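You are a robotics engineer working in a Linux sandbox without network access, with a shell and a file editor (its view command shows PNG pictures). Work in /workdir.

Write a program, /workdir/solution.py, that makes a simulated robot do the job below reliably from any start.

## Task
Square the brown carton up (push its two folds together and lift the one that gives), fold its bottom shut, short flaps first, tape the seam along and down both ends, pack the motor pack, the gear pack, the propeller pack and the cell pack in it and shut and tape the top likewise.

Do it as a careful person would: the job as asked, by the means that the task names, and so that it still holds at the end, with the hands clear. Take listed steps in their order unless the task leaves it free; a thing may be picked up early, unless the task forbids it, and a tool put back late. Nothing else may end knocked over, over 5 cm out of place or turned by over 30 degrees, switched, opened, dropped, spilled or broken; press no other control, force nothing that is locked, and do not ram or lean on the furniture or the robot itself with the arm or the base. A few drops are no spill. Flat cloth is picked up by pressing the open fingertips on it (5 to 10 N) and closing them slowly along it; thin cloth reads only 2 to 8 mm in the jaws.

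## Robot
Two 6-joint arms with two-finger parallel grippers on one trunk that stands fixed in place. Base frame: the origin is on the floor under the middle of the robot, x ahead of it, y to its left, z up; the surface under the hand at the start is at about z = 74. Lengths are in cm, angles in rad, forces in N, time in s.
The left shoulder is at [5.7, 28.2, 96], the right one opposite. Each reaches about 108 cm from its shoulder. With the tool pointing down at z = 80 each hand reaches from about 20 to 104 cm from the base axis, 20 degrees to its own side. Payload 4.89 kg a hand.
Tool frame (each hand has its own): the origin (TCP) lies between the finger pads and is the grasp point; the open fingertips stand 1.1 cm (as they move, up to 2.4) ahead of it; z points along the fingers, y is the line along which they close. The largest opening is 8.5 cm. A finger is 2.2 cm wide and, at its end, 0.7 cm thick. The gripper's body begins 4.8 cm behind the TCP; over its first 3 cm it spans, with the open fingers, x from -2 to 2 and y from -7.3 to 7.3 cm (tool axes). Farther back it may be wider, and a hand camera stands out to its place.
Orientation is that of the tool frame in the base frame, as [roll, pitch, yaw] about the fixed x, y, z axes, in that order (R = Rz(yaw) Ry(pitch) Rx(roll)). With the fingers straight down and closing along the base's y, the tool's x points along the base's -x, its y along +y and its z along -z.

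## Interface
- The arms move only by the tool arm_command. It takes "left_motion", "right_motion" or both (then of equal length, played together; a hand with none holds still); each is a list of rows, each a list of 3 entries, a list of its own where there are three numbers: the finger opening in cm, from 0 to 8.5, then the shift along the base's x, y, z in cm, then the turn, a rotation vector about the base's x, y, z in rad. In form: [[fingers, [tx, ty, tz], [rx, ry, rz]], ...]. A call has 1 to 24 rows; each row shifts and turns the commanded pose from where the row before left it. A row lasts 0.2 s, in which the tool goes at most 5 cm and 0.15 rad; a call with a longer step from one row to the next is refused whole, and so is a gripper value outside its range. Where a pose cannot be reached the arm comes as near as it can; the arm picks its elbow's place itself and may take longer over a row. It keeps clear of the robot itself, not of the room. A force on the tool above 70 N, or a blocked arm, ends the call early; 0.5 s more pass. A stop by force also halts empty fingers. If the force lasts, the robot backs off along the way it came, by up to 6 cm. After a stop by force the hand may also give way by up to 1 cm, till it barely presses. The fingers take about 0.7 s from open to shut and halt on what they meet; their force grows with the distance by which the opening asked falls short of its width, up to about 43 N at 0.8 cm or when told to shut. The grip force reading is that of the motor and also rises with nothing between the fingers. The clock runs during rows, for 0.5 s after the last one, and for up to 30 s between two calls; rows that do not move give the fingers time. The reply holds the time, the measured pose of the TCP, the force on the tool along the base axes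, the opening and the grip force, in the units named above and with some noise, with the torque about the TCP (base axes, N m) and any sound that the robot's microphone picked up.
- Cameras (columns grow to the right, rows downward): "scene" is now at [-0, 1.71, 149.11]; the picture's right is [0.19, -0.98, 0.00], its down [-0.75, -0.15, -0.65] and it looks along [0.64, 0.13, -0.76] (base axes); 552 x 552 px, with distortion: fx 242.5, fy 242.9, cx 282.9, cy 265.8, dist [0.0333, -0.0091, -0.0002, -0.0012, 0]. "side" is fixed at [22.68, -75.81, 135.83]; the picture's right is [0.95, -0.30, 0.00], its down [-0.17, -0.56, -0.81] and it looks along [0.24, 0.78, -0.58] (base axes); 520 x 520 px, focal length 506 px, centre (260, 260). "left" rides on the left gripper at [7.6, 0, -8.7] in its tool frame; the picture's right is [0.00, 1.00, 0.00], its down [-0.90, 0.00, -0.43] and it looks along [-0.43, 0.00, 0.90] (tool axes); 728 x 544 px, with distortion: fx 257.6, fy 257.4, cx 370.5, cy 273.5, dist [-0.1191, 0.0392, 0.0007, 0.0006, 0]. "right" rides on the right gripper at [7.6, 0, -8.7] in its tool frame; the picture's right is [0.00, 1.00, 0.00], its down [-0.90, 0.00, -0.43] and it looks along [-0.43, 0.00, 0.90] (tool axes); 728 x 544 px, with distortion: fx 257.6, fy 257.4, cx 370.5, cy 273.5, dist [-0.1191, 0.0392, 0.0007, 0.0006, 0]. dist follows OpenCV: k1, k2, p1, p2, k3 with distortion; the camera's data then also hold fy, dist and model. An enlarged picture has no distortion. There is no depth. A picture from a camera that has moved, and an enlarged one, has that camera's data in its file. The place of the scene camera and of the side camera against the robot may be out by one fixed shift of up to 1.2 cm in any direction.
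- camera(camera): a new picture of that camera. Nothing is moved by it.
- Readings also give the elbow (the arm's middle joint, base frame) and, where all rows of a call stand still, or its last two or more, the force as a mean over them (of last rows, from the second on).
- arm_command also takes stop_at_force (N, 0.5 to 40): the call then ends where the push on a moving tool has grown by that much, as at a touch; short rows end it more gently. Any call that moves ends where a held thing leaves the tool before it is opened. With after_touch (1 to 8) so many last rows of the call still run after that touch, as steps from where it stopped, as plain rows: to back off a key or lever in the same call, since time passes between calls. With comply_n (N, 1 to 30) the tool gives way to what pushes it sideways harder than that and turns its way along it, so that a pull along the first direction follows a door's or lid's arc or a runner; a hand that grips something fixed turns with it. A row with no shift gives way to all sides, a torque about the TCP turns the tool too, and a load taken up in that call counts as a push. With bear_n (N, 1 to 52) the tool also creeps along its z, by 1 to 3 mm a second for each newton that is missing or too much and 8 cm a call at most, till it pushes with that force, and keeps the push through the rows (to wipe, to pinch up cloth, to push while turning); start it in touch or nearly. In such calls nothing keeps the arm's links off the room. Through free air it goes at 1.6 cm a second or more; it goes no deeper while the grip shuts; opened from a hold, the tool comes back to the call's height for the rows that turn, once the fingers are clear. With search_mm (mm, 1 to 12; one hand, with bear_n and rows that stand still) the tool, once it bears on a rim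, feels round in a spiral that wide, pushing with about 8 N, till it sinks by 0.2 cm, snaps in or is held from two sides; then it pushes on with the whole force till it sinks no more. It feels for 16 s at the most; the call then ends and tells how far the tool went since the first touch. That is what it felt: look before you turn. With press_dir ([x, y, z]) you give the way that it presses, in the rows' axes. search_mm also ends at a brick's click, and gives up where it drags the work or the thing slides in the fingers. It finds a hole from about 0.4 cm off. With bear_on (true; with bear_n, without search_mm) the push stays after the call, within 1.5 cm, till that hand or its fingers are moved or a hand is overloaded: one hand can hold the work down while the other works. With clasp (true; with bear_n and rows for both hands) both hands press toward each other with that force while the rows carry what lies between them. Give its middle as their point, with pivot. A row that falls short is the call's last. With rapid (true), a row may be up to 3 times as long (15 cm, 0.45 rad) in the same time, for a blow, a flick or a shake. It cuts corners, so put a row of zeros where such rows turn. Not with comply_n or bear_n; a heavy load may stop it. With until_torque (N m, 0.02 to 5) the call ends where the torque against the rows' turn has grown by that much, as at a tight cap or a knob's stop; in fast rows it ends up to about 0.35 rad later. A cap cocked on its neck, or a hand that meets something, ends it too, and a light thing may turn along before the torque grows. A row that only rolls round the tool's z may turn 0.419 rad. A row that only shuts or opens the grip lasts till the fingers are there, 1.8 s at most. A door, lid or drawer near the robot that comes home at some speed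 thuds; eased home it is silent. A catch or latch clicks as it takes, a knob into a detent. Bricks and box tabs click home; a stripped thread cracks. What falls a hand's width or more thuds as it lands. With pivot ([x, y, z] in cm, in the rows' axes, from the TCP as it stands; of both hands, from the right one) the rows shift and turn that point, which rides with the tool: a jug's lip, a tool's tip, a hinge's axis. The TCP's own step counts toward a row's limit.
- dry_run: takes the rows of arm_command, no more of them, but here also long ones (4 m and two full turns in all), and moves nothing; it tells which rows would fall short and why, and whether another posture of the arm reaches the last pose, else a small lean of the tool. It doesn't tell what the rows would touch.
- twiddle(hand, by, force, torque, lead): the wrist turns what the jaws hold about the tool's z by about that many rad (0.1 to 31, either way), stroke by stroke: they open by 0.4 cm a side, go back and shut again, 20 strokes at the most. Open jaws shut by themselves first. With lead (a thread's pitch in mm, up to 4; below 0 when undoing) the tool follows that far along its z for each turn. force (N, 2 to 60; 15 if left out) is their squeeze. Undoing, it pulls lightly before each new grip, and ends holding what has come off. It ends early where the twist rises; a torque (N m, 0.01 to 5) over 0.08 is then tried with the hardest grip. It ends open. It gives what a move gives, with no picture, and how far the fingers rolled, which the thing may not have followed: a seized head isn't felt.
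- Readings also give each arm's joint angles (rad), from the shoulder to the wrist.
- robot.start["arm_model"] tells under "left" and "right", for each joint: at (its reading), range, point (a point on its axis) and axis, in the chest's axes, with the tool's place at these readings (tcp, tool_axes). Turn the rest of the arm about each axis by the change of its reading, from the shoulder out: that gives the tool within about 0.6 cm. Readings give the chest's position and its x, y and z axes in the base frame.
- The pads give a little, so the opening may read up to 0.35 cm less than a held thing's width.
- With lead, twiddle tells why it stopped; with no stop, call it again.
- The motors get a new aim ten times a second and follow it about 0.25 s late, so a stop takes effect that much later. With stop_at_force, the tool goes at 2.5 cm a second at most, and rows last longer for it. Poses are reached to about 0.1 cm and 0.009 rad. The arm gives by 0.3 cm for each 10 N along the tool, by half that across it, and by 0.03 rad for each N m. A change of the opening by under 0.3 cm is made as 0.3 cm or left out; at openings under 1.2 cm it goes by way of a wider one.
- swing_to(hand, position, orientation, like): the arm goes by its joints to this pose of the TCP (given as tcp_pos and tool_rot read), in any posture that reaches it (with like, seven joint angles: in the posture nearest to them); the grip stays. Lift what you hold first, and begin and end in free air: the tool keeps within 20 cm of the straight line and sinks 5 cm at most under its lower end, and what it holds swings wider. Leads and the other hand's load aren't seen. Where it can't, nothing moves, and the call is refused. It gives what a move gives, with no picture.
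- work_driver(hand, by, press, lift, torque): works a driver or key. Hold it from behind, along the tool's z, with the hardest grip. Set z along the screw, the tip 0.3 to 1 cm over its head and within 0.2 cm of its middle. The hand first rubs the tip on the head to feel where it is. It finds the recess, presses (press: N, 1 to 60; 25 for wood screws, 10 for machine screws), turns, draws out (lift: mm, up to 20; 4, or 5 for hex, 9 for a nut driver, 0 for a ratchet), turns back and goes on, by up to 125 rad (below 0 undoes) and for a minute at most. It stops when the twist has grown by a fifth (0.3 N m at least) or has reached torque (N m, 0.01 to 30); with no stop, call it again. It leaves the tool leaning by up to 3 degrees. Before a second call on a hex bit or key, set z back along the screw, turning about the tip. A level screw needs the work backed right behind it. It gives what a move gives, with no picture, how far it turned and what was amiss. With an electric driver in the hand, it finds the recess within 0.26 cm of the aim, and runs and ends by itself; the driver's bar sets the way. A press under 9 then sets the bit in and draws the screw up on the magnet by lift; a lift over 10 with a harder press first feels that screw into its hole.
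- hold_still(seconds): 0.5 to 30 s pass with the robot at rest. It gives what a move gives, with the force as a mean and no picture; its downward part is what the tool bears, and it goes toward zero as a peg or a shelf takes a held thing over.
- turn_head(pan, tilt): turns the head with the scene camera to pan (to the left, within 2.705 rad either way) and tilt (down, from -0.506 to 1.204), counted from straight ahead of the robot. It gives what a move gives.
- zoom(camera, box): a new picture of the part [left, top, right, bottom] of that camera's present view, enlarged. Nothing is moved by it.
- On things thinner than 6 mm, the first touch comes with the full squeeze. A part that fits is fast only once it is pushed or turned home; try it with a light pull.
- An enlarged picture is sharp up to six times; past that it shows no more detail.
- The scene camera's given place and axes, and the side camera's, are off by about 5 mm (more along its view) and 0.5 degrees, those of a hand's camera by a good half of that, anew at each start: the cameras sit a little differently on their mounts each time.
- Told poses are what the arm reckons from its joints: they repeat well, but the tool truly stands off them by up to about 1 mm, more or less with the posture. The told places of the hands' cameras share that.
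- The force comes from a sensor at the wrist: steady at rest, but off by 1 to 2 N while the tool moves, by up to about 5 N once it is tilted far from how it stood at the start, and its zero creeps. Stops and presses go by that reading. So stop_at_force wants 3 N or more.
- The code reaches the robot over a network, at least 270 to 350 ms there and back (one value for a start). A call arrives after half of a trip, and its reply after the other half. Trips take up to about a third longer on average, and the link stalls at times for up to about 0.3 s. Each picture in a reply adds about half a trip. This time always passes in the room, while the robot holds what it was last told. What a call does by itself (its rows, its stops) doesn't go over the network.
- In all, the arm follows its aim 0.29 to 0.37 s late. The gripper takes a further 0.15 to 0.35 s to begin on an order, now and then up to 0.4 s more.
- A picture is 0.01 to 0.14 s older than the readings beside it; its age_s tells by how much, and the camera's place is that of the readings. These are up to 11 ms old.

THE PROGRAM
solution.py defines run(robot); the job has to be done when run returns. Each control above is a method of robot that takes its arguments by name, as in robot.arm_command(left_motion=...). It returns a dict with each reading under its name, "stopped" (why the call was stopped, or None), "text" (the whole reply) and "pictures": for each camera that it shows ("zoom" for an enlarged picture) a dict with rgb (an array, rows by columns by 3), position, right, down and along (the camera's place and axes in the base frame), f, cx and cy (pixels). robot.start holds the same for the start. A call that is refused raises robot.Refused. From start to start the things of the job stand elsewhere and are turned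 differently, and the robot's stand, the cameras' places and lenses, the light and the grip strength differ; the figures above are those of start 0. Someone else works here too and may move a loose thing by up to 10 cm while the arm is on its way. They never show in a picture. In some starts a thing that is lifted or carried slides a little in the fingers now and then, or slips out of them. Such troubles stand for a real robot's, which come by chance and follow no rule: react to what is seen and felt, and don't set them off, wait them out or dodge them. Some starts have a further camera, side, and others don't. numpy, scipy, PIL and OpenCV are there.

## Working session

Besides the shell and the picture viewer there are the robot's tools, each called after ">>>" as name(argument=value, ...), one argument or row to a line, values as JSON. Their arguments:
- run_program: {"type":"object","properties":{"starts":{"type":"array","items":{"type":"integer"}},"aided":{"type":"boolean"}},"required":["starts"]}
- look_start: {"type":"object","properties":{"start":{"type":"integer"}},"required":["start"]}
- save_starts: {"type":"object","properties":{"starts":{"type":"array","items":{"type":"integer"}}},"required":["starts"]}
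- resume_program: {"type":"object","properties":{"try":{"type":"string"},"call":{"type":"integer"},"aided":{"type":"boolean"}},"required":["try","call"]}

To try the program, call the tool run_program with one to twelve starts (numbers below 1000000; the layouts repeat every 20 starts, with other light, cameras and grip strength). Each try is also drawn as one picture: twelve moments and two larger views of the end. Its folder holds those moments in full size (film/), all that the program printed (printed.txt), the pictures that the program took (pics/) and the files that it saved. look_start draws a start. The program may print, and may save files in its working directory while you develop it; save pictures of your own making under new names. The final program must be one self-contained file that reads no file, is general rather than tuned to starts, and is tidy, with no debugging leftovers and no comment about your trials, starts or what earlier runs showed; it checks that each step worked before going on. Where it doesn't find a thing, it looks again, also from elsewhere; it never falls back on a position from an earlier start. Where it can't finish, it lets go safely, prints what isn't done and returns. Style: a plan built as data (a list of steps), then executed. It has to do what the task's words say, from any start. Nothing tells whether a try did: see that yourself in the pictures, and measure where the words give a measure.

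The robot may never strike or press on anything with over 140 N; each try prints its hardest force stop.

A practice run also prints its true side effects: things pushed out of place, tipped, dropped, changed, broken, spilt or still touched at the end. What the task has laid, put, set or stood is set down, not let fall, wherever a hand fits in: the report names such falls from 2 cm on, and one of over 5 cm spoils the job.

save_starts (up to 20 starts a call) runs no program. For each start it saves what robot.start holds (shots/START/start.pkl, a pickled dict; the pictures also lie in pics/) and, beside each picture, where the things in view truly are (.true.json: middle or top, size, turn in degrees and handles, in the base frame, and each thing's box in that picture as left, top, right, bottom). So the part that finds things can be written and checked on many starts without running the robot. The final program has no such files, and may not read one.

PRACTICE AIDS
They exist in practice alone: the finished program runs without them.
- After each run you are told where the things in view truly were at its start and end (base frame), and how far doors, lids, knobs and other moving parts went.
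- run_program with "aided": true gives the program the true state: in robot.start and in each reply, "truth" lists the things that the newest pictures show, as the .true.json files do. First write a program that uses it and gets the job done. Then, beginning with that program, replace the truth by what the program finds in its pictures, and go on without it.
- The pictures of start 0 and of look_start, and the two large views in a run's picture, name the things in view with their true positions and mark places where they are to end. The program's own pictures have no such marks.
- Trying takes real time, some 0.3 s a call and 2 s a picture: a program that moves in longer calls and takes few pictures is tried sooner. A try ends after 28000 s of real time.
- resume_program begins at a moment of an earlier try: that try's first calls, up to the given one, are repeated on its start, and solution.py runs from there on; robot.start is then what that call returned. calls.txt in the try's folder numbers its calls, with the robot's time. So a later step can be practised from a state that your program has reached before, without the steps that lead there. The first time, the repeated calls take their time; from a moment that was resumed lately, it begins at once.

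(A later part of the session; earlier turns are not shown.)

```bash
cd /workdir && cat src/c_ways.py
```

```text
# ------------------------------------------------------------------ the hands' ways
#
# The carton's frame lies on the table under its middle, with x along its long walls, toward
# the left hand. The left hand works on the +x and +y sides, the right hand on the other two.

END = {"left": 1, "right": -1}
HALF_LENGTH, HALF_WIDTH, BOARD, FLAP = 10.5, 7.5, 0.35, 7.5
SHORT_HINGE, LONG_HINGE = 4.2, 4.55
LYING, BOTTOM_UP, UPRIGHT = 7.85, 12.15, 4.73    # the height of the walls' middle
OPEN = 8.5


def between(start, end, share):
    """A level pose on the way from one to another."""
    a, b = spot_of(start), spot_of(end)
    b[2] = a[2] + (b[2] - a[2] + 180) % 360 - 180
    return place(*(a + (b - a) * share))


def sliding_legs(start, end, attitudes):
    """Both hands press on the flat carton and draw it over the table. Each has a bearing and a lean."""
    def both(*stations):
        return {hand: [touching(shift(*carried(pose, vec(8 * END[hand], 0, z))), (0, 0, 0), leaning(bearing, lean), 0, 1.1)
                       for pose, z in stations] for hand, bearing, lean in zip(HANDS, attitudes[::2], attitudes[1::2])}

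    return {"above": both((start, 9)), "near": both((start, 2.5)), "down": both((start, 2 * BOARD)),
            "slide": both(*((between(start, end, share), 2 * BOARD - 0.2) for share in np.linspace(0, 1, 7))),
            "leave": both((end, 9))}


def squaring_legs(flat, lean):
    """The left hand backs the fold that stays; a finger of the right one lifts the fold that gives."""
    def left(x, z, tilt=0):
        return touching(flat, (x, 0, z), leaning(0, tilt), 6, -1.1)

    def right(x, z, yaw=0):
        attitude = spin("z", -yaw) @ spin("x", lean + (15 - lean) * yaw / 180) @ leaning(180, 0)
        return touching(flat, (x, -0.4, z), attitude, 7.5, -1.1, -3.75)

    def staying_fold(angle):
        return 18.1 - 15 * min(1, 1 - cos(angle))

    def giving_fold(angle, stays_at):
        below = 0.1 + 0.9 * np.clip(angle / 45 - 1, 0, 1)
        x = stays_at - 21.2 - 0.5 * sin(angle) - 15 * cos(angle) + min(0, below * cos(angle) / sin(angle))
        return x, 15 * sin(angle) - below

    lift = {"left": [], "right": []}
    for angle, squeeze, tilt, yaw in ((6, 1.2, 0, 0), (10, 1.0, 0, 0), (15, 0.75, 0, 0), (20, 0.45, 0, 0),
                                      (30, 0.2, 0, 0), (45, 0, 0, 0), (55, 0, 5, 0), (60, 0, 10, 30),
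                                      (65, 0, 15, 60), (70, 0, 20, 90), (80, 0, 28, 90), (90, 0, 35, 90),
                                      (98, 0, 43, 90), (110, 0, 45, 90)):
        height = 0.25 + 2.2 * sin(tilt)
        slope = height * cos(angle) / sin(angle) if tilt else 0
        x, z = giving_fold(angle, staying_fold(angle))
        lift["left"].append(left(staying_fold(angle) - squeeze - slope, height, tilt))
        lift["right"].append(right(x + squeeze, z, yaw))
    low = 0.25 + 0.65 * sin(lean)
    return {"above": {"left": [left(19.3, 9)], "right": [right(-19.3, 9)]},
            "down": {"left": [left(19.3, 0.25)], "right": [right(-19.3, low)]},
            "squeeze": {"left": [left(16.8, 0.25)], "right": [right(-16.8, low)]},
            "lift": {hand: keys[:5] for hand, keys in lift.items()},
            "raise": {hand: keys[5:] for hand, keys in lift.items()},
            "make room": {"left": [left(6.1, 2.5, 45), left(13, 9, 40), left(23, 18, 15)]},
            "overbend": {"right": [right(*giving_fold(*at), 90) for at in ((118, 4.5), (126, 6), (134, 8), (136, 10.8))]},
            "ease": {"right": [right(*giving_fold(angle, 10.5), 90) for angle in np.linspace(132, 96, 10)]
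                     + [right(-11, 16, 90), right(-15, 22, 90)]}}


def clasp_key(hand, body, gap, lean, swing):
    """Two fingertips at an end wall of the carton, whose body frame lies in the walls' middle."""
    attitude = spin("x", swing) @ leaning(90 - 90 * END[hand], lean)
    return touching(body, (END[hand] * (HALF_LENGTH + gap), 0, 0), attitude, 6, -1.1)


def carry_bodies(start, end):
    """The body frames through which the carton is lifted, rolled about its length and set down."""
    roll = 90 * (end.turns - start.turns)

    def body(share):
        frame = spin("x", roll * share)
        lowest = carried(frame, start.outline())[:, 2].min()
        return between(start.pose, end.pose, share) @ shift(z=2.5 - lowest) @ frame

    return ([start.pose @ shift(z=start.height)] + [body(share) for share in np.linspace(0, 1, 10 if roll else 4)]
            + [end.pose @ shift(z=end.height + 0.1) @ spin("x", roll)])


def carry_legs(bodies, grips):
    """The grips are each hand's lean off its end wall, and its swing about the carton's length halfway."""
    roll = math.degrees(math.atan2(bodies[-1][2, 1], bodies[-1][2, 2]))

    def both(*stations):
        return {hand: [clasp_key(hand, body, gap, lean, swing - roll / 2) for body, gap in stations]
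                for hand, lean, swing in zip(HANDS, grips[::2], grips[1::2])}

    def off(leg):
        return {hand: [backed(keys[0], 7)] for hand, keys in leg.items()}

    return {"above": off(both((bodies[0], 4))), "beside": both((bodies[0], 4)), "near": both((bodies[0], 0.8)),
            "clasp": both((bodies[0], 0)), "carry": both(*((body, 0) for body in bodies[1:])),
            "let go": both((bodies[-1], 1.5)), "leave": off(both((bodies[-1], 4)))}


def short_flap_legs(carton, height):
    """Both hands fold the short flaps, pushing along one line so that the carton does not turn.

    The open left hand then rights itself, which puts a finger on each flap.
    """
    hinges = carton @ shift(z=height + SHORT_HINGE)

    def point(hand, angle, off, y=-2.0, radius=5.8):
        return END[hand] * (HALF_LENGTH - radius * sin(angle) + off * cos(angle)), y, radius * cos(angle) + off * sin(angle)

    def left(angle, y=-2.0, tilt=35, lean=0, press=0.0):
        off = 0.2 + 0.35 * abs(cos(angle + tilt)) + 1.1 * sin(lean) - press
        return touching(hinges, point("left", angle, off, y), spin("y", tilt) @ leaning(90, lean), OPEN, y=OPEN / 2 + 0.35)

    def right(angle, press=0.0):
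        off = 0.2 + 1.1 * abs(cos(angle + 35)) - press
        return touching(hinges, point("right", angle, off), leaning(195, 35), 0)

    angles = (0, 14, 28, 42, 56, 70, 84)
    return {"above": {"left": [raised(left(-18), 7)], "right": [raised(right(-18), 7)]},
            "down": {"left": [left(-18)], "right": [right(-18)]},
            "fold": {"left": [left(angle) for angle in angles] + [left(88)],
                     "right": [right(angle) for angle in angles] + [right(90, 0.4)]},
            "take over": {"left": [left(88, 0.5, 24, 4), left(88, 2.2, 10, 12), left(90, 2.2, 0, 12, 0.35)]},
            "leave": {"right": [backed(right(90), 4), raised(backed(right(90), 14), 4)]}}


def long_flap_legs(carton, height, right_lean=42, left_lean=42, yaw=-30):
    """A flap is led round by its edge, pressed toward its hinge, so that the carton does not slide.

    The left hand keeps the short flaps down till the first long one covers them, and ends with
    a finger on each long flap.
    """
    hinges = carton @ shift(z=height + LONG_HINGE)

    def key(hand, angle, radius, lean, x=0.0, off=0.2):
        along, opening, bearing, finger = (-9, 7, 90 + yaw, -3.8) if hand == "left" else (6, 4, -90, 0)
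        y = HALF_WIDTH - radius * sin(angle) + off * cos(angle)
        point = along, END[hand] * y, radius * cos(angle) + off * sin(angle)
        return touching(hinges, point, leaning(bearing, lean), opening, x, finger)

    def near(hand):
        return [key(hand, 0, 12, 25, off=3.5), key(hand, 0, 8.7, 25, off=1.1)]

    def by_edge(hand, lean):
        return [key(hand, angle, 7.71 - press, 25 + (lean - 25) * share) for angle, press, share in (
            (0, 0.35, 0), (6, 0.35, 0), (12, 0.35, 0), (20, 0.3, 0.1), (30, 0.25, 0.3), (40, 0.2, 0.6), (50, 0.1, 0.9))]

    def by_face(hand, lean, radius):
        keys = [key(hand, angle, at, lean, 1.1) for angle, at in ((58, 6.2), (72, 3.1 + radius / 2), (85, radius))]
        return keys + [key(hand, 90, radius, lean, 1.1, -0.2)]

    short_hold = touching(hinges, (0, 3, 11), leaning(90, 12), OPEN, 1.1)
    pressed = by_face("right", right_lean, 4.5)[-1]
    return {"first above": {"right": near("right")[:1]},
            "first": {"right": near("right")[1:] + by_edge("right", right_lean)},
            "make room": {"left": [short_hold, near("left")[0]]},
            "first down": {"right": by_face("right", right_lean, 4.5)},
            "second": {"left": near("left")[1:] + by_edge("left", left_lean) + by_face("left", left_lean, 5.6)},
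            "leave": {"right": [raised(pressed, 2), raised(backed(pressed, 8), 5)]}}


GUN_AXIS, ROLLER, ROLLER_RADIUS = 2.9, (23.55, -3.35), 1.2
GUN_BALLS = np.array([[-4.3, 0, GUN_AXIS, 1.9], [-1, 0, GUN_AXIS, 1.9], [19.5, -1, GUN_AXIS, 2.9], [23, -2.5, GUN_AXIS, 2.7]]
                     + [[*middle, 2.9] for middle in ring((13.05, 2.65, GUN_AXIS), 2.9, 6)])
TAPE_LEG = 5.8
WALL = HALF_LENGTH + BOARD / 2 + ROLLER_RADIUS


def gun_grasp(lean, back=0.0, side=0, turn=0):
    """The hand's pose in the gun's frame: on the handle, so far back from the roll, leaning away from it.

    The side is an angle about the handle. The hand's turn about itself is 0, or 180 for the camera toward the roll.
    """
    return (shift(5.3 - 1.8 * sin(lean) - back, 0, GUN_AXIS) @ spin("x", side) @ leaning(180, lean)
            @ spin("z", turn) @ shift(z=-0.6))


def standing_keys(gun, grasp, draw, turn):
    """The gun is stood up, so that it hangs from the fingers. Its nose stays just off the table meanwhile."""
    return [(gun @ shift(4.5 - draw * share, 0, 0.8 + 20.3 * sin(72 * share)) @ spin("z", turn * share)
             @ spin("y", 72 * share) @ shift(-4.5) @ grasp, 0.0) for share in np.linspace(0, 1, 9)]


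def taping_key(top, grasp, x, z, pitch):
    """The roller's axis at (x, z) of the carton's top frame, the handle so steeply ahead of it."""
    gun = top @ shift(x, 0, z) @ spin("y", pitch) @ spin("x", 90) @ shift(-ROLLER[0], -ROLLER[1], -GUN_AXIS)
    return gun @ grasp, 0.0


def seam_hold_key(top):
    """The left hand with a finger on each long flap, at the seam's far end."""
    return touching(top, (-9, 1.9, 0), leaning(60, 42), 7, 1.1, -3.8)


def lane_hold_key(top):
    """The left hand on the flap beside the tape's lane."""
    return touching(top, (-3, 6.2, 0), leaning(90, 40), 6, 1.1)


def taping_outline(top, grasp):
    """The taping in a few keys, for planning."""
    rolling = [(14, 4, 87), (13, -TAPE_LEG, 95), (WALL, 0.5, 95), (6, 1.2, 86)]
    ending = [(-3, 1.2, 70), (-10.9, 1.2, 45), (-WALL, -0.3, 35), (-WALL, -TAPE_LEG, 35),
              (-WALL - 2, -TAPE_LEG, 53), (-WALL - 3, 4, 55)]
    return [{"left": [hold(top)], "right": [taping_key(top, grasp, *at) for at in stations]}
            for hold, stations in ((seam_hold_key, rolling), (lane_hold_key, rolling[-1:] + ending))]


def top_of(carton, height):
    return carton @ shift(z=height + LONG_HINGE + BOARD / 2)


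def gun_laying_keys(rest, grasp):
    """The keys that bring the gun down right side up, by whichever side it is held.

    Held by its edge, it is let go aslant. Held from below, it turns in the fingers while its nose bears on the table.
    """
    x, y, z = grasp[:3, 2]
    if z > 0.2:
        pads, turn = carried(grasp, 0.6 * Z), 135 - math.degrees(math.asin(x))
        return [(rest @ about((24.4, 0, 0), spin("y", 55 - 55 * share)) @ about(pads, spin("y", turn * share)) @ grasp, 0.0)
                for share in np.linspace(0, 1, 7)]
    aslant = spin("x", -28 * np.sign(round(y, 1)))
    return [(rest @ shift(z=-carried(aslant, FALLEN_LOOKS[GUN].points)[:, 2].min()) @ aslant @ grasp, 0.0)]


def hand_for(name):
    return "right" if name == GUN else "left"


def spans(name, grasp):
    """A thing's size along the hand's x, between its fingers and along them."""
    return SIZES[name] @ abs(grasp[:3, :3])


def openings(name, grasp):
    """The fingers' opening round a thing, and the one that is asked for to hold it."""
    across = spans(name, grasp)[1]
    return (6.0, 0.0) if name == GUN else (min(OPEN, across + 1.6), across - 0.4)


def grasps_of(name, pose):
    """The hand's poses in a thing's frame for taking it by the side that is up."""
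    if name == GUN:
        up = {side: (pose @ spin("x", side))[2, 2] for side in (0, 90, 180, -90)}
        return [gun_grasp(lean, back, side, turn) for side in up if up[side] > 0.6 * max(up.values())
                for lean in (-5, 12, 32, 52) for turn in (0, 180) for back in ((6.5,) if side == 180 else (0.5, 4))]
    grasps = []
    for turn in sorted(Rotation.create_group("O"), key=lambda turn: pose[2, :3] @ turn.apply(Z))[:4]:
        attitude = moved(shift(), 0, turn.as_rotvec())
        along, across, height = spans(name, attitude)
        if across < 7.6 and along > min(across, height):
            grasps.append(attitude @ shift(z=min(height - 1, 3) - height / 2 - finger_reach(across)))
    return grasps


def load_of(name, grasp):
    """Balls that cover a thing, in the frame of the hand that holds it."""
    balls = GUN_BALLS if name == GUN else np.array([[x, 0, 0, 2.4] for x in (-2, 2)])
    return np.column_stack([carried(np.linalg.inv(grasp), balls[:, :3]), balls[:, 3]])


def gun_bodies(gun):
    """Its roll, its nose and its handle."""
    roll = [(normal, normal * 5.3) for normal in ring((0, 0, 0), 1, 8)] + [(Z, Z * 5.8), (-Z, -Z * 0.2)]
    return [solid(gun @ shift(13.05, 2.65), roll), block(gun @ shift(21, -1.5), 8, 7, 5.6, 0.2),
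            block(gun @ shift(1), 14, 3, 4.5, 0.2)]


def pack_body(name, pose):
    length, width, height = SIZES[name]
    return block(pose, length, width, height / 2, height / 2)


def leaflet_body(leaflet):
    return solid(leaflet, [((-26.5, 0, 13.4), (0, 0, 0)), ((26.5, 0, 6), (20, 0, 0)), (Y, Y * 21), (-Y, -Y * 21),
                           (Z, Z * 26.5), (-X, (0, 0, 0))])


def wall_bodies(table):
    """Walls may stand right behind the table and at its right end."""
    return [solid(table, [(-X, X * TABLE_SIZE[0] / 2)]), solid(table, [(Y, -Y * TABLE_SIZE[1] / 2)])]


BODIES = {"table": wall_bodies, "leaflet": lambda pose: [leaflet_body(pose)], GUN: gun_bodies,
          "tray": lambda pose: [block(pose, 19, 25, 3.8)]}
```

```bash
cd /workdir && sed -n 1,440p src/d_job.py
```

```text
# ------------------------------------------------------------------ the carton's states

SPRUNG_BACK = [(0, 0, 0), (28, 0, 0), (55, 0, 0), (84, 0, 0), (55, 27, 0), (84, 27, 0), (55, 27, 27), (84, 27, 27)]


class Carton:
    """Where the carton is, how often it has been rolled by a quarter, and how many pairs of flaps are folded."""

    def __init__(self, pose, turns=None, folds=0):
        self.pose, self.turns, self.folds = pose, turns, folds
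        self.stages = min(folds, 2), max(folds - 2, 0)
        bottom, top = (UPRIGHT if stage == 2 else BOTTOM_UP for stage in self.stages)
        self.front, self.back, self.height, self.over = {
            None: (12.1, 12.1, 0, 1.3), 0: (bottom, top, LYING, LYING), 1: (LYING, LYING, top, bottom),
            2: (top, bottom, LYING, LYING), 3: (LYING, LYING, bottom, top)}[turns]
        self.length = 36.2 if turns is None else 21.7

    def at(self, pose, quarters=0):
        return Carton(pose, self.turns + quarters if quarters else self.turns, self.folds)

    def folded(self, folds):
        return Carton(self.pose, self.turns, folds)

    def body(self):
        frame = self.pose @ shift(y=(self.front - self.back) / 2)
        return block(frame, self.length, self.front + self.back, self.height + self.over)

    def outline(self):
        """Points on its outline, in the frame that lies in the middle of its walls."""
        return np.array([(x * self.length / 2, y, z) for x in (-1, 0, 1) for y in (self.front, 0, -self.back)
                         for z in (self.over, -self.height)])

    def looks(self):
        """The ways in which it may look. Its corners never stay quite square, least of all just after squaring."""
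        if self.turns is None:
            return [flat_carton_look()]
        looks = []
        for angle in (72, 79, 86) if self.turns == 0 else (87.5 if self.folds else 89.5,):
            skew = np.eye(4)
            skew[0, 2], skew[2, 2] = -cos(angle), sin(angle)
            frame = shift(z=self.height * sin(angle)) @ spin("x", 90 * self.turns) @ skew
            looks += [carton_look(self.stages, bends).placed(frame) for bends in SPRUNG_BACK[:None if AJAR in self.stages else 1]]
        return looks

    def find(self, views, reach, swing, step, share):
        """Flaps that are ajar are only guessed at, so less is asked of the fit then."""
        pose, fit = max((look.find(views, self.pose, reach, swing, step, share=share) for look in self.looks()),
                        key=lambda found: found[1])
        return pose, fit + 0.08 * (AJAR in self.stages)


# ------------------------------------------------------------------ the tape gun at work

class Roller:
    """Leads the gun by what its roller feels. A station is (x, z, pitch) in the frame of the carton's top.

    The tape sticks where the roller bears on it with some 4 N, and is heard to rip off the roll then.
    """

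    def __init__(self, arms, top, grasp):
        self.arms, self.top, self.grasp = arms, top, grasp
        self.at, self.free, self.parted = None, np.zeros(3), False

    def move(self, *stations, step=0.8):
        self.arms.follow({"right": [taping_key(self.top, self.grasp, *at) for at in stations]}, step, 0.07)
        self.at = vec(*stations[-1])

    def push(self, normal):
        """The force with which a face bears on the roller; its normal is given as (x, z)."""
        return ((self.arms.force("right") - self.free) @ self.top[:3, :3])[::2] @ normal

    def corrected(self, station, normal, force, stiffness):
        """The station, set deeper or less deep by what the push now lacks."""
        return vec(*station) - np.append(normal, 0) * np.clip((force - self.push(normal)) / stiffness, -0.35, 0.35)

    def settle(self, normal, force, stiffness):
        """Goes deeper till the push is there, or till a fair push grows no more because the carton gives way."""
        last = -math.inf
        for _ in range(12):
            push = self.push(normal)
            if push > force - 1 or 3.5 < push < last + 0.2:
                return
            self.move(self.corrected(self.at, normal, force, stiffness))
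            last = push
        raise Failure("the roller found nothing firm to bear on")

    def tape_wall(self, end, start, stop, pitch):
        """Begins in the air, off the end wall."""
        normal, self.free = vec(end, 0), self.arms.force("right")
        for force in (6, 7.5, 9):
            self.arms.sounds.clear()
            self.move((end * (WALL + 0.3), start, pitch))
            self.settle(normal, force, 9)
            for z in np.linspace(start, stop, 4)[1:]:
                self.move(self.corrected((self.at[0], z, pitch), normal, force, 25))
            if "rip" in self.arms.sounds:
                return
            self.move((end * (WALL + 1), stop, pitch), (end * (WALL + 1), start, pitch), step=1.5)
        raise Failure("the tape did not take hold on the carton's end")

    def climb(self):
        """Goes on up the first wall and over its edge; higher if the roller catches there."""
        for z in np.arange(ROLLER_RADIUS + 0.5, 4, 0.5):
            self.move((self.at[0], z, 93), (HALF_LENGTH - 0.5, z, 90))
            if self.push(vec(1, 0)) < 2.5:
                return
        raise Failure("the roller did not get over the carton's edge")

    def tape_top(self, *stations):
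        normal = vec(0, 1)
        self.arms.sounds.clear()
        for x, pitch in stations:
            self.settle(normal, 6.5, 25)
            self.move(self.corrected((x, self.at[1], pitch), normal, 9, 45), step=1.0)
        self.parted |= "snap" in self.arms.sounds
        if "rip" not in self.arms.sounds:
            raise Failure("the tape did not stick to the flaps")

    def cut(self):
        """Steepens the gun till its blade parts the tape, and takes it off the carton."""
        x, z, _ = self.at
        for pitch in (43, 49, 55, 61, 68):
            self.move((x - (pitch - 43) / 25, z, pitch))
            if "snap" in self.arms.sounds:
                self.move((x - 3, z, pitch), (x - 4, 4, 55), step=2.5)
                return
        raise Failure("the tape was not cut")


# ------------------------------------------------------------------ the job

HOME = {"left": (shift(42, 36, 120) @ leaning(180, 15), OPEN), "right": (shift(40, -48, 120) @ leaning(180, 15), OPEN)}
LIKE, FAINTLY_LIKE = 0.28, 0.18    # the least fit of a look that counts as the thing
TIGHT = -0.6    # the least room that will do, since balls overstate the hands
STACK = 8.2    # how high the packs may be piled
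PACK_ENDS = dict(zip(PACKS, (1, -1, 1, -1)))    # they make two piles, one toward each end of the carton
CREEP = {BOTTOM_UP: shift(-1) @ spin("z", 5), UPRIGHT: shift()}    # how the carton gives way as its short flaps are folded
USUAL_GRIPS, GRIP_SPREAD = (33, -10, 33, 12), (2.5, 15, 2.5, 15)
USUAL_GUN, GUN_SPREAD = (26, 0, -15), (9, 6, 30)    # the hand's lean; how the gun is drawn back and turned


def viewing_key(point, distance, bearing, lean):
    """The key from which the hand's camera sees a point from so far, beside the fingers."""
    return shift(*point) @ leaning(bearing, lean) @ shift(distance * sin(8) - 7.6, 0, 8.7 - distance * cos(8)), OPEN


def first_keys(leg):
    return {hand: keys[0] for hand, keys in leg.items()}


def lying_flat(name, pose):
    """The nearest pose in which a thing lies on the table, right side up."""
    return place(*spot_of(pose)) @ shift(z=-FALLEN_LOOKS[name].points[:, 2].min())


def lies_flat(name, pose):
    return apart(pose, lying_flat(name, pose), 10) < 0.1


class Job:
    """Things are where they were last seen or put, but those that are held or may have moved are unsure."""

    def __init__(self, robot):
        self.robot, self.arms = robot, Arms(robot)
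        self.things, self.unsure, self.homes, self.places, self.carton = {}, set(), {}, {}, None
        self.held, self.grasp, self.picked_at = None, None, None
        self.mounts = {hand: (np.zeros(3), 0.0) for hand in HANDS}
        self.unloaded = None    # while the left hand holds the flaps down, what it read when it was free

    # ---- what is in the way

    def fixtures(self, *but):
        return [body for name in BODIES if name in self.things and name not in (*but, *self.unsure)
                for body in BODIES[name](self.things[name])]

    def obstacles(self, *but):
        return self.fixtures(*but) + ([self.carton.body()] if self.carton else [])

    def surroundings(self, name):
        if name not in PACKS:
            return self.obstacles(name)
        middle, others = self.things[name][:3, 3], PACKS.keys() & self.things.keys() - {name, *self.unsure}
        return (self.fixtures("tray") + [pack_body(other, self.things[other]) for other in others]
                + container(self.things["tray"], 19, 25, 1.4, middle) + container(self.carton.pose, 21.7, 15.7, 15, middle))

    def table_room(self, points):
        return -distance_to([block(self.things["table"], *TABLE_SIZE, 100)], points).max()

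    def above(self, key, height):
        """The key raised by so much, or as far as is needed to be above a carton that is close by."""
        if self.carton and distance_to([self.carton.body()], key[0][:3, 3]) < 5:
            height = max(height, TABLE + self.carton.height + self.carton.over + 5 - key[0][2, 3])
        return raised(key, height)

    def travel(self, goals, *pace):
        self.arms.travel(goals, self.obstacles(), *pace)

    # ---- seeing

    def views(self, *cameras):
        arms = self.arms
        balls, views = {}, []
        for hand in HANDS:
            centres, radii = balls_of(hand, joints_for(hand, arms.pose(hand)[None]), vec(arms.width(hand)), arms.loads[hand])
            balls[hand] = np.column_stack([centres[0], radii])
        for camera in cameras:
            in_the_way = np.vstack([balls[hand][:WRIST_BALLS if hand == camera else None] for hand in HANDS])
            hulls = gripper_hulls(arms.pose(camera), arms.width(camera)) if camera in HANDS else ()
            views.append(View(self.robot.camera(camera=camera)["pictures"][camera], in_the_way, hulls))
            if camera in HANDS:
                views[-1].position -= arms.pose(camera)[:3, :3] @ self.mounts[camera][0]
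        return views

    def calibrate(self, hand, picture):
        """The fingertips in a hand's picture show how far its camera is from where it is told to be."""
        pose = self.arms.pose(hand)
        seen, fit = fingertips_look(self.arms.width(hand)).find([View(picture)], pose, 1.0, 0, 0.16, rise=1.2)
        if fit > max(LIKE, self.mounts[hand][1]):
            self.mounts[hand] = carried(np.linalg.inv(pose), seen[:3, 3]), fit

    def go_and_view(self, hands, point, distance, bearings, lean, leeway=(45, 10)):
        """Views of a point from these hands, each from about its bearing; none if there is no room for that."""
        def keys(farther, *settings):
            return {hand: viewing_key(point, distance + max(0, farther), *settings[2 * i:2 * i + 2]) for i, hand in enumerate(hands)}

        def room_of(*settings):
            return room_along([{hand: [key] for hand, key in keys(*settings).items()}], self.arms.keys, self.obstacles())

        def room_and_sight(*settings):
            lines = np.vstack([np.linspace(point, carried(pose, HAND_BALLS[0, :3]), 10)[2:] for pose, _ in keys(*settings).values()])
            return np.append(room_of(*settings), distance_to(screens, lines).clip(-1).min())

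        screens = self.fixtures("tray", GUN) + container(self.carton.pose, 21.7, 15.7, self.carton.height + self.carton.over, point)
        settings, _ = search(room_and_sight, [0] + [value for bearing in bearings for value in (bearing, lean)],
                             [6, *leeway * len(hands)], 5, 30)
        if room_of(*settings).min() < TIGHT:
            return []
        self.travel(keys(*settings))
        return self.views(*hands)

    def survey(self):
        arms = self.arms
        for hand in HANDS:
            self.calibrate(hand, self.robot.start["pictures"][hand])
        arms.follow({hand: [raised(key, max(0, 114 - key[0][2, 3]))] for hand, key in arms.keys.items()}, 4.9)
        arms.travel(HOME, [block(place(130, 0, 0), 180, 300, 28)])
        wanted = {"flat": (flat_carton_look(), place(60, -20, 90), 42, 100, 1.5),
                  "tray": (tray_look(), place(60, 15, 0), 35, 90, 2),
                  "leaflet": (leaflet_look(), place(75, -10, 0), 40, 70, 2.5),
                  "table": (table_look(), place(75, -15, 0), 39, 60, 3),
                  GUN: (LOOKS[GUN], place(65, -55, 0), 45, 100, 1.5)}
        for pan in (-0.2, -0.6, 0.2):
            self.robot.turn_head(pan=pan, tilt=0.9)
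            views = self.views("scene", *HANDS)
            for name, (look, *search_range) in list(wanted.items()):
                pose, fit = look.find(views[:1], *search_range)
                if fit > LIKE:
                    closer, fit = look.find(views[1:], pose, 3, 5, 0.6)
                    self.things[name] = closer if fit > LIKE else pose
                    del wanted[name]
            if not wanted:
                self.carton = Carton(self.things.pop("flat"))
                return
        raise Failure("not found: " + ", ".join(wanted))

    def see_carton(self, free=HANDS, in_doubt=False):
        """Looks from where the hands are. Unless that clearly shows the expected, the free ones also look from higher up."""
        carton, views = self.carton, self.views(*HANDS)
        pose, fit = carton.find(views, 6, 15, 1.0, 0.15)
        if in_doubt or fit < LIKE or apart(pose, carton.pose, 10) > 1.8:
            middle = carton.pose[:3, 3] + Z * (carton.height + carton.over)
            bearings = [yaw_of(carton.pose) + bearing for bearing in ((0, 180) if free == HANDS else (-105,))]
            views += self.go_and_view(free, middle, 36, bearings, 25)
            pose, fit = carton.find(views, 5, 12, 1.0, 0.3)
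            if free == HANDS:
                elsewhere, better = carton.find(views, 15, 45, 1.2, 0.3)
                pose, fit = (elsewhere, better) if better > fit + 0.03 else (pose, fit)
            if fit < 0.6 * LIKE:
                raise Failure("the carton is not to be seen as it should be")
        self.carton = carton.at(pose)
        return apart(pose, carton.pose, 10)

    def search_for(self, name):
        """Looks from high above its last place, then round the carton, and at what it finds from two sides."""
        hand, look, last = [hand_for(name)], FALLEN_LOOKS[name], self.things[name][:3, 3]
        rests, unlike = (GUN_RESTS, self.fixtures(GUN)) if name == GUN else (PACK_RESTS, self.fixtures("tray"))
        self.unsure.add(name)
        for point, reach in [(last, 14), (last, 32), *((point, 26) for point in carried(self.carton.pose, ring((0, 0, 0), 20, 4)))]:
            views = self.go_and_view(hand, vec(*point[:2], TABLE + 2), 45, [180], 0, (45, 22))
            pose, fit = look.find_fallen(views, point, reach, rests, unlike)
            if fit < 0.5 * FAINTLY_LIKE:
                continue
            middle = carried(pose, look.points.mean(0))
            views = [view for bearing in (120, 240) for view in self.go_and_view(hand, middle, 30, [bearing], 15, (30, 20))]
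            pose, fit = look.find_fallen(views, middle, 4, rests, unlike)
            if fit > FAINTLY_LIKE:
                flat, fit = LOOKS[name].find(views, lying_flat(name, pose), 1.5, 5, 0.4)
                self.things[name] = flat if fit > LIKE and apart(pose, flat, 12) < 2.6 else pose
                self.unsure.remove(name)
                return
        raise Failure(f"the {name} is not to be seen")

    def see_thing(self, name):
        """Looks from where the hand is, and searches unless that shows about the expected. Tells how far it has moved."""
        known = self.things[name]
        look, like = (LOOKS[name], LIKE) if name == GUN and lies_flat(name, known) else (FALLEN_LOOKS[name], FAINTLY_LIKE)
        pose, fit = look.find(self.views(hand_for(name)), known, 3, 10, 0.5, share=0.4)
        if name in self.unsure or fit < like or apart(pose, known, 5) > 2.8:
            self.search_for(name)
        else:
            self.things[name] = pose
        return np.linalg.norm(carried(self.things[name] - known, look.points.mean(0)))

    def approach(self, legs_for, see):
        """Goes to where the legs begin, and again till a look from there shows nothing new."""
        change = math.inf
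        for _ in range(5):
            legs = legs_for()
            self.travel(first_keys(next(iter(legs.values()))))
            if change < 2:
                return legs
            change = see()
        raise Failure("what the hands went for is not where they looked for it")

    # ---- taking, setting down and sliding things

    def grasps_with_room(self, name, pose, grasps):
        """Pairs of room and grasp, for a thing in this pose."""
        bodies = self.surroundings(name) + (gun_bodies(pose)[:2] if name == GUN else [])
        keys = [((pose @ grasp, openings(name, grasp)[0]), grasp) for grasp in grasps]
        return [(room_along([{hand_for(name): [key, backed(key, 5), self.above(backed(key, 5), 5)]}], self.arms.keys, bodies), grasp)
                for key, grasp in keys]

    def take(self, name, choose):
        """Grips a thing. Choose gives a grasp, and the room that it leaves, for where the thing lies now."""
        arms, hand = self.arms, hand_for(name)

        def legs_for():
            self.grasp, room = choose()
            if room < TIGHT:
                raise Failure(f"there is no room to take the {name} where it lies")
            key = self.things[name] @ self.grasp, openings(name, self.grasp)[0]
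            return {"above": {hand: [self.above(backed((key[0], OPEN), 5), 5)]}, "near": {hand: [backed(key, 5)]}, "down": {hand: [key]}}

        legs = self.approach(legs_for, lambda: self.see_thing(name))
        self.homes.setdefault(name, self.things[name])
        self.unsure.add(name)
        arms.follow(legs["near"])
        if arms.follow(legs["down"], 0.5, stop_at_force=8) and apart(arms.pose(hand), legs["down"][hand][0][0], 0) > 0.6:
            raise Failure(f"the fingers met something on their way to the {name}")
        arms.grip(hand, openings(name, self.grasp)[1])
        if abs(arms.width(hand) - spans(name, self.grasp)[1]) > 0.6 or arms.width(hand) < arms.keys[hand][1] + 0.15:
            raise Failure(f"the fingers did not close on the {name}")
        self.held, self.picked_at, arms.loads[hand] = name, arms.keys[hand], load_of(name, self.grasp)

    def set_down(self, key, slack=3.0):
        """Lowers what is held till it bears on something, at most so far above the key, lets go of it and leaves."""
        arms, name, hand = self.arms, self.held, hand_for(self.held)
        if not arms.follow({hand: [raised(key, -2.5)]}, 0.45, stop_at_force=8 if name == GUN else 4):
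            raise Failure(f"there is nothing to set the {name} on")
        if arms.pose(hand)[2, 3] > key[0][2, 3] + slack:
            raise Failure(f"something is in the {name}'s way")
        self.things[name], self.held = arms.pose(hand) @ np.linalg.inv(self.grasp), None
        self.unsure.remove(name)
        arms.release(hand, openings(name, self.grasp)[0])
        near = backed(arms.keys[hand], 5)
        arms.follow({hand: [near, self.above(near, 5)]}, 3)

    def empty_hands(self):
        """Takes what is held back to where it came from."""
        if self.held and self.picked_at is None:
            self.lay_gun_down()
        elif self.held:
            self.travel({hand_for(self.held): raised(self.picked_at, 20)}, 3, 0.1)
            self.set_down(self.picked_at, 20)

    def drag(self, hand, outline, bodies, room_at, usual, spread):
        """Presses the shut fingers on what has this outline, and draws it by about the usual shift to where it has room.

        Gives the shift, or None if there is no room for any.
        """
        arms, top = self.arms, vec(*outline.mean(0)[:2], outline[:, 2].max())

        def keys(x, y, bearing, lean):
            return [touching(shift(*top), at, leaning(bearing, lean), 0) for at in ((0, 0, 2), (0, 0, 0), (x, y, 0))]

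        def room_of(x, y, *attitude):
            way, passing = keys(x, y, *attitude), np.vstack([outline + vec(x, y, 0) * share for share in (0.4, 0.7, 1)])
            return np.append(room_along([{hand: [self.above(way[0], 6), *way]}], arms.keys, bodies),
                             [room_at(shift(x, y)), 3 * distance_to(bodies, passing).min() + 1, self.table_room(passing[-len(outline):])])

        (x, y, *attitude), room = search(room_of, (*usual, 180, 5), (spread, spread, 60, 16))
        if room < TIGHT:
            return None
        near, *_ = keys(x, y, *attitude)
        self.travel({hand: self.above(near, 6)})
        arms.follow({hand: [near]})
        unloaded = arms.force(hand)
        if not arms.follow({hand: [raised(near, TABLE - top[2] - 2)]}, 0.3, stop_at_force=3):
            raise Failure(f"the {hand} hand found nothing to press on")
        arms.press(hand, 10, unloaded)
        arms.follow({hand: [(shift(x, y) @ arms.keys[hand][0], 0.0)]}, 0.8)
        arms.follow({hand: [raised(arms.keys[hand], 1), self.above(arms.keys[hand], 8)]})
        return shift(x, y)

    def slide_free(self, name, grasps):
        """Draws a thing to where one of the grasps has room. Tells whether that could be done."""
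        def room_at(by):
            return max(room.min() for room, _ in self.grasps_with_room(name, by @ pose, grasps))

        pose = self.things[name]
        by = self.drag(hand_for(name), carried(pose, FALLEN_LOOKS[name].points[::3]), self.surroundings(name),
                       room_at, (0, 0), 11 if name == GUN else 4)
        if by is not None:
            self.things[name] = by @ pose
            self.search_for(name)
        return by is not None

    def slide_tray(self, goal):
        for _ in range(3):
            tray = self.things["tray"]
            by, _ = difference(tray, goal)
            if np.linalg.norm(by) < 2.5:
                return
            self.drag("left", carried(tray, np.array(corners_of(19, 25, 1.4))), self.obstacles("tray"), lambda by: 5, by[:2], 0.1)
            pose, fit = LOOKS["tray"].find(self.go_and_view(["left"], goal[:3, 3], 45, [180], 0), goal, 22, 40, 2)
            if fit < LIKE:
                raise Failure("the tray is not to be seen")
            self.things["tray"] = pose
        raise Failure("the tray does not slide to its place")

    def slide_tray_aside(self):
        if "tray" in self.places:
            self.homes.setdefault("tray", self.things["tray"])
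            self.slide_tray(self.places["tray"])

    def slide_tray_back(self):
        """The carton, which stands there, is slid away first."""
```

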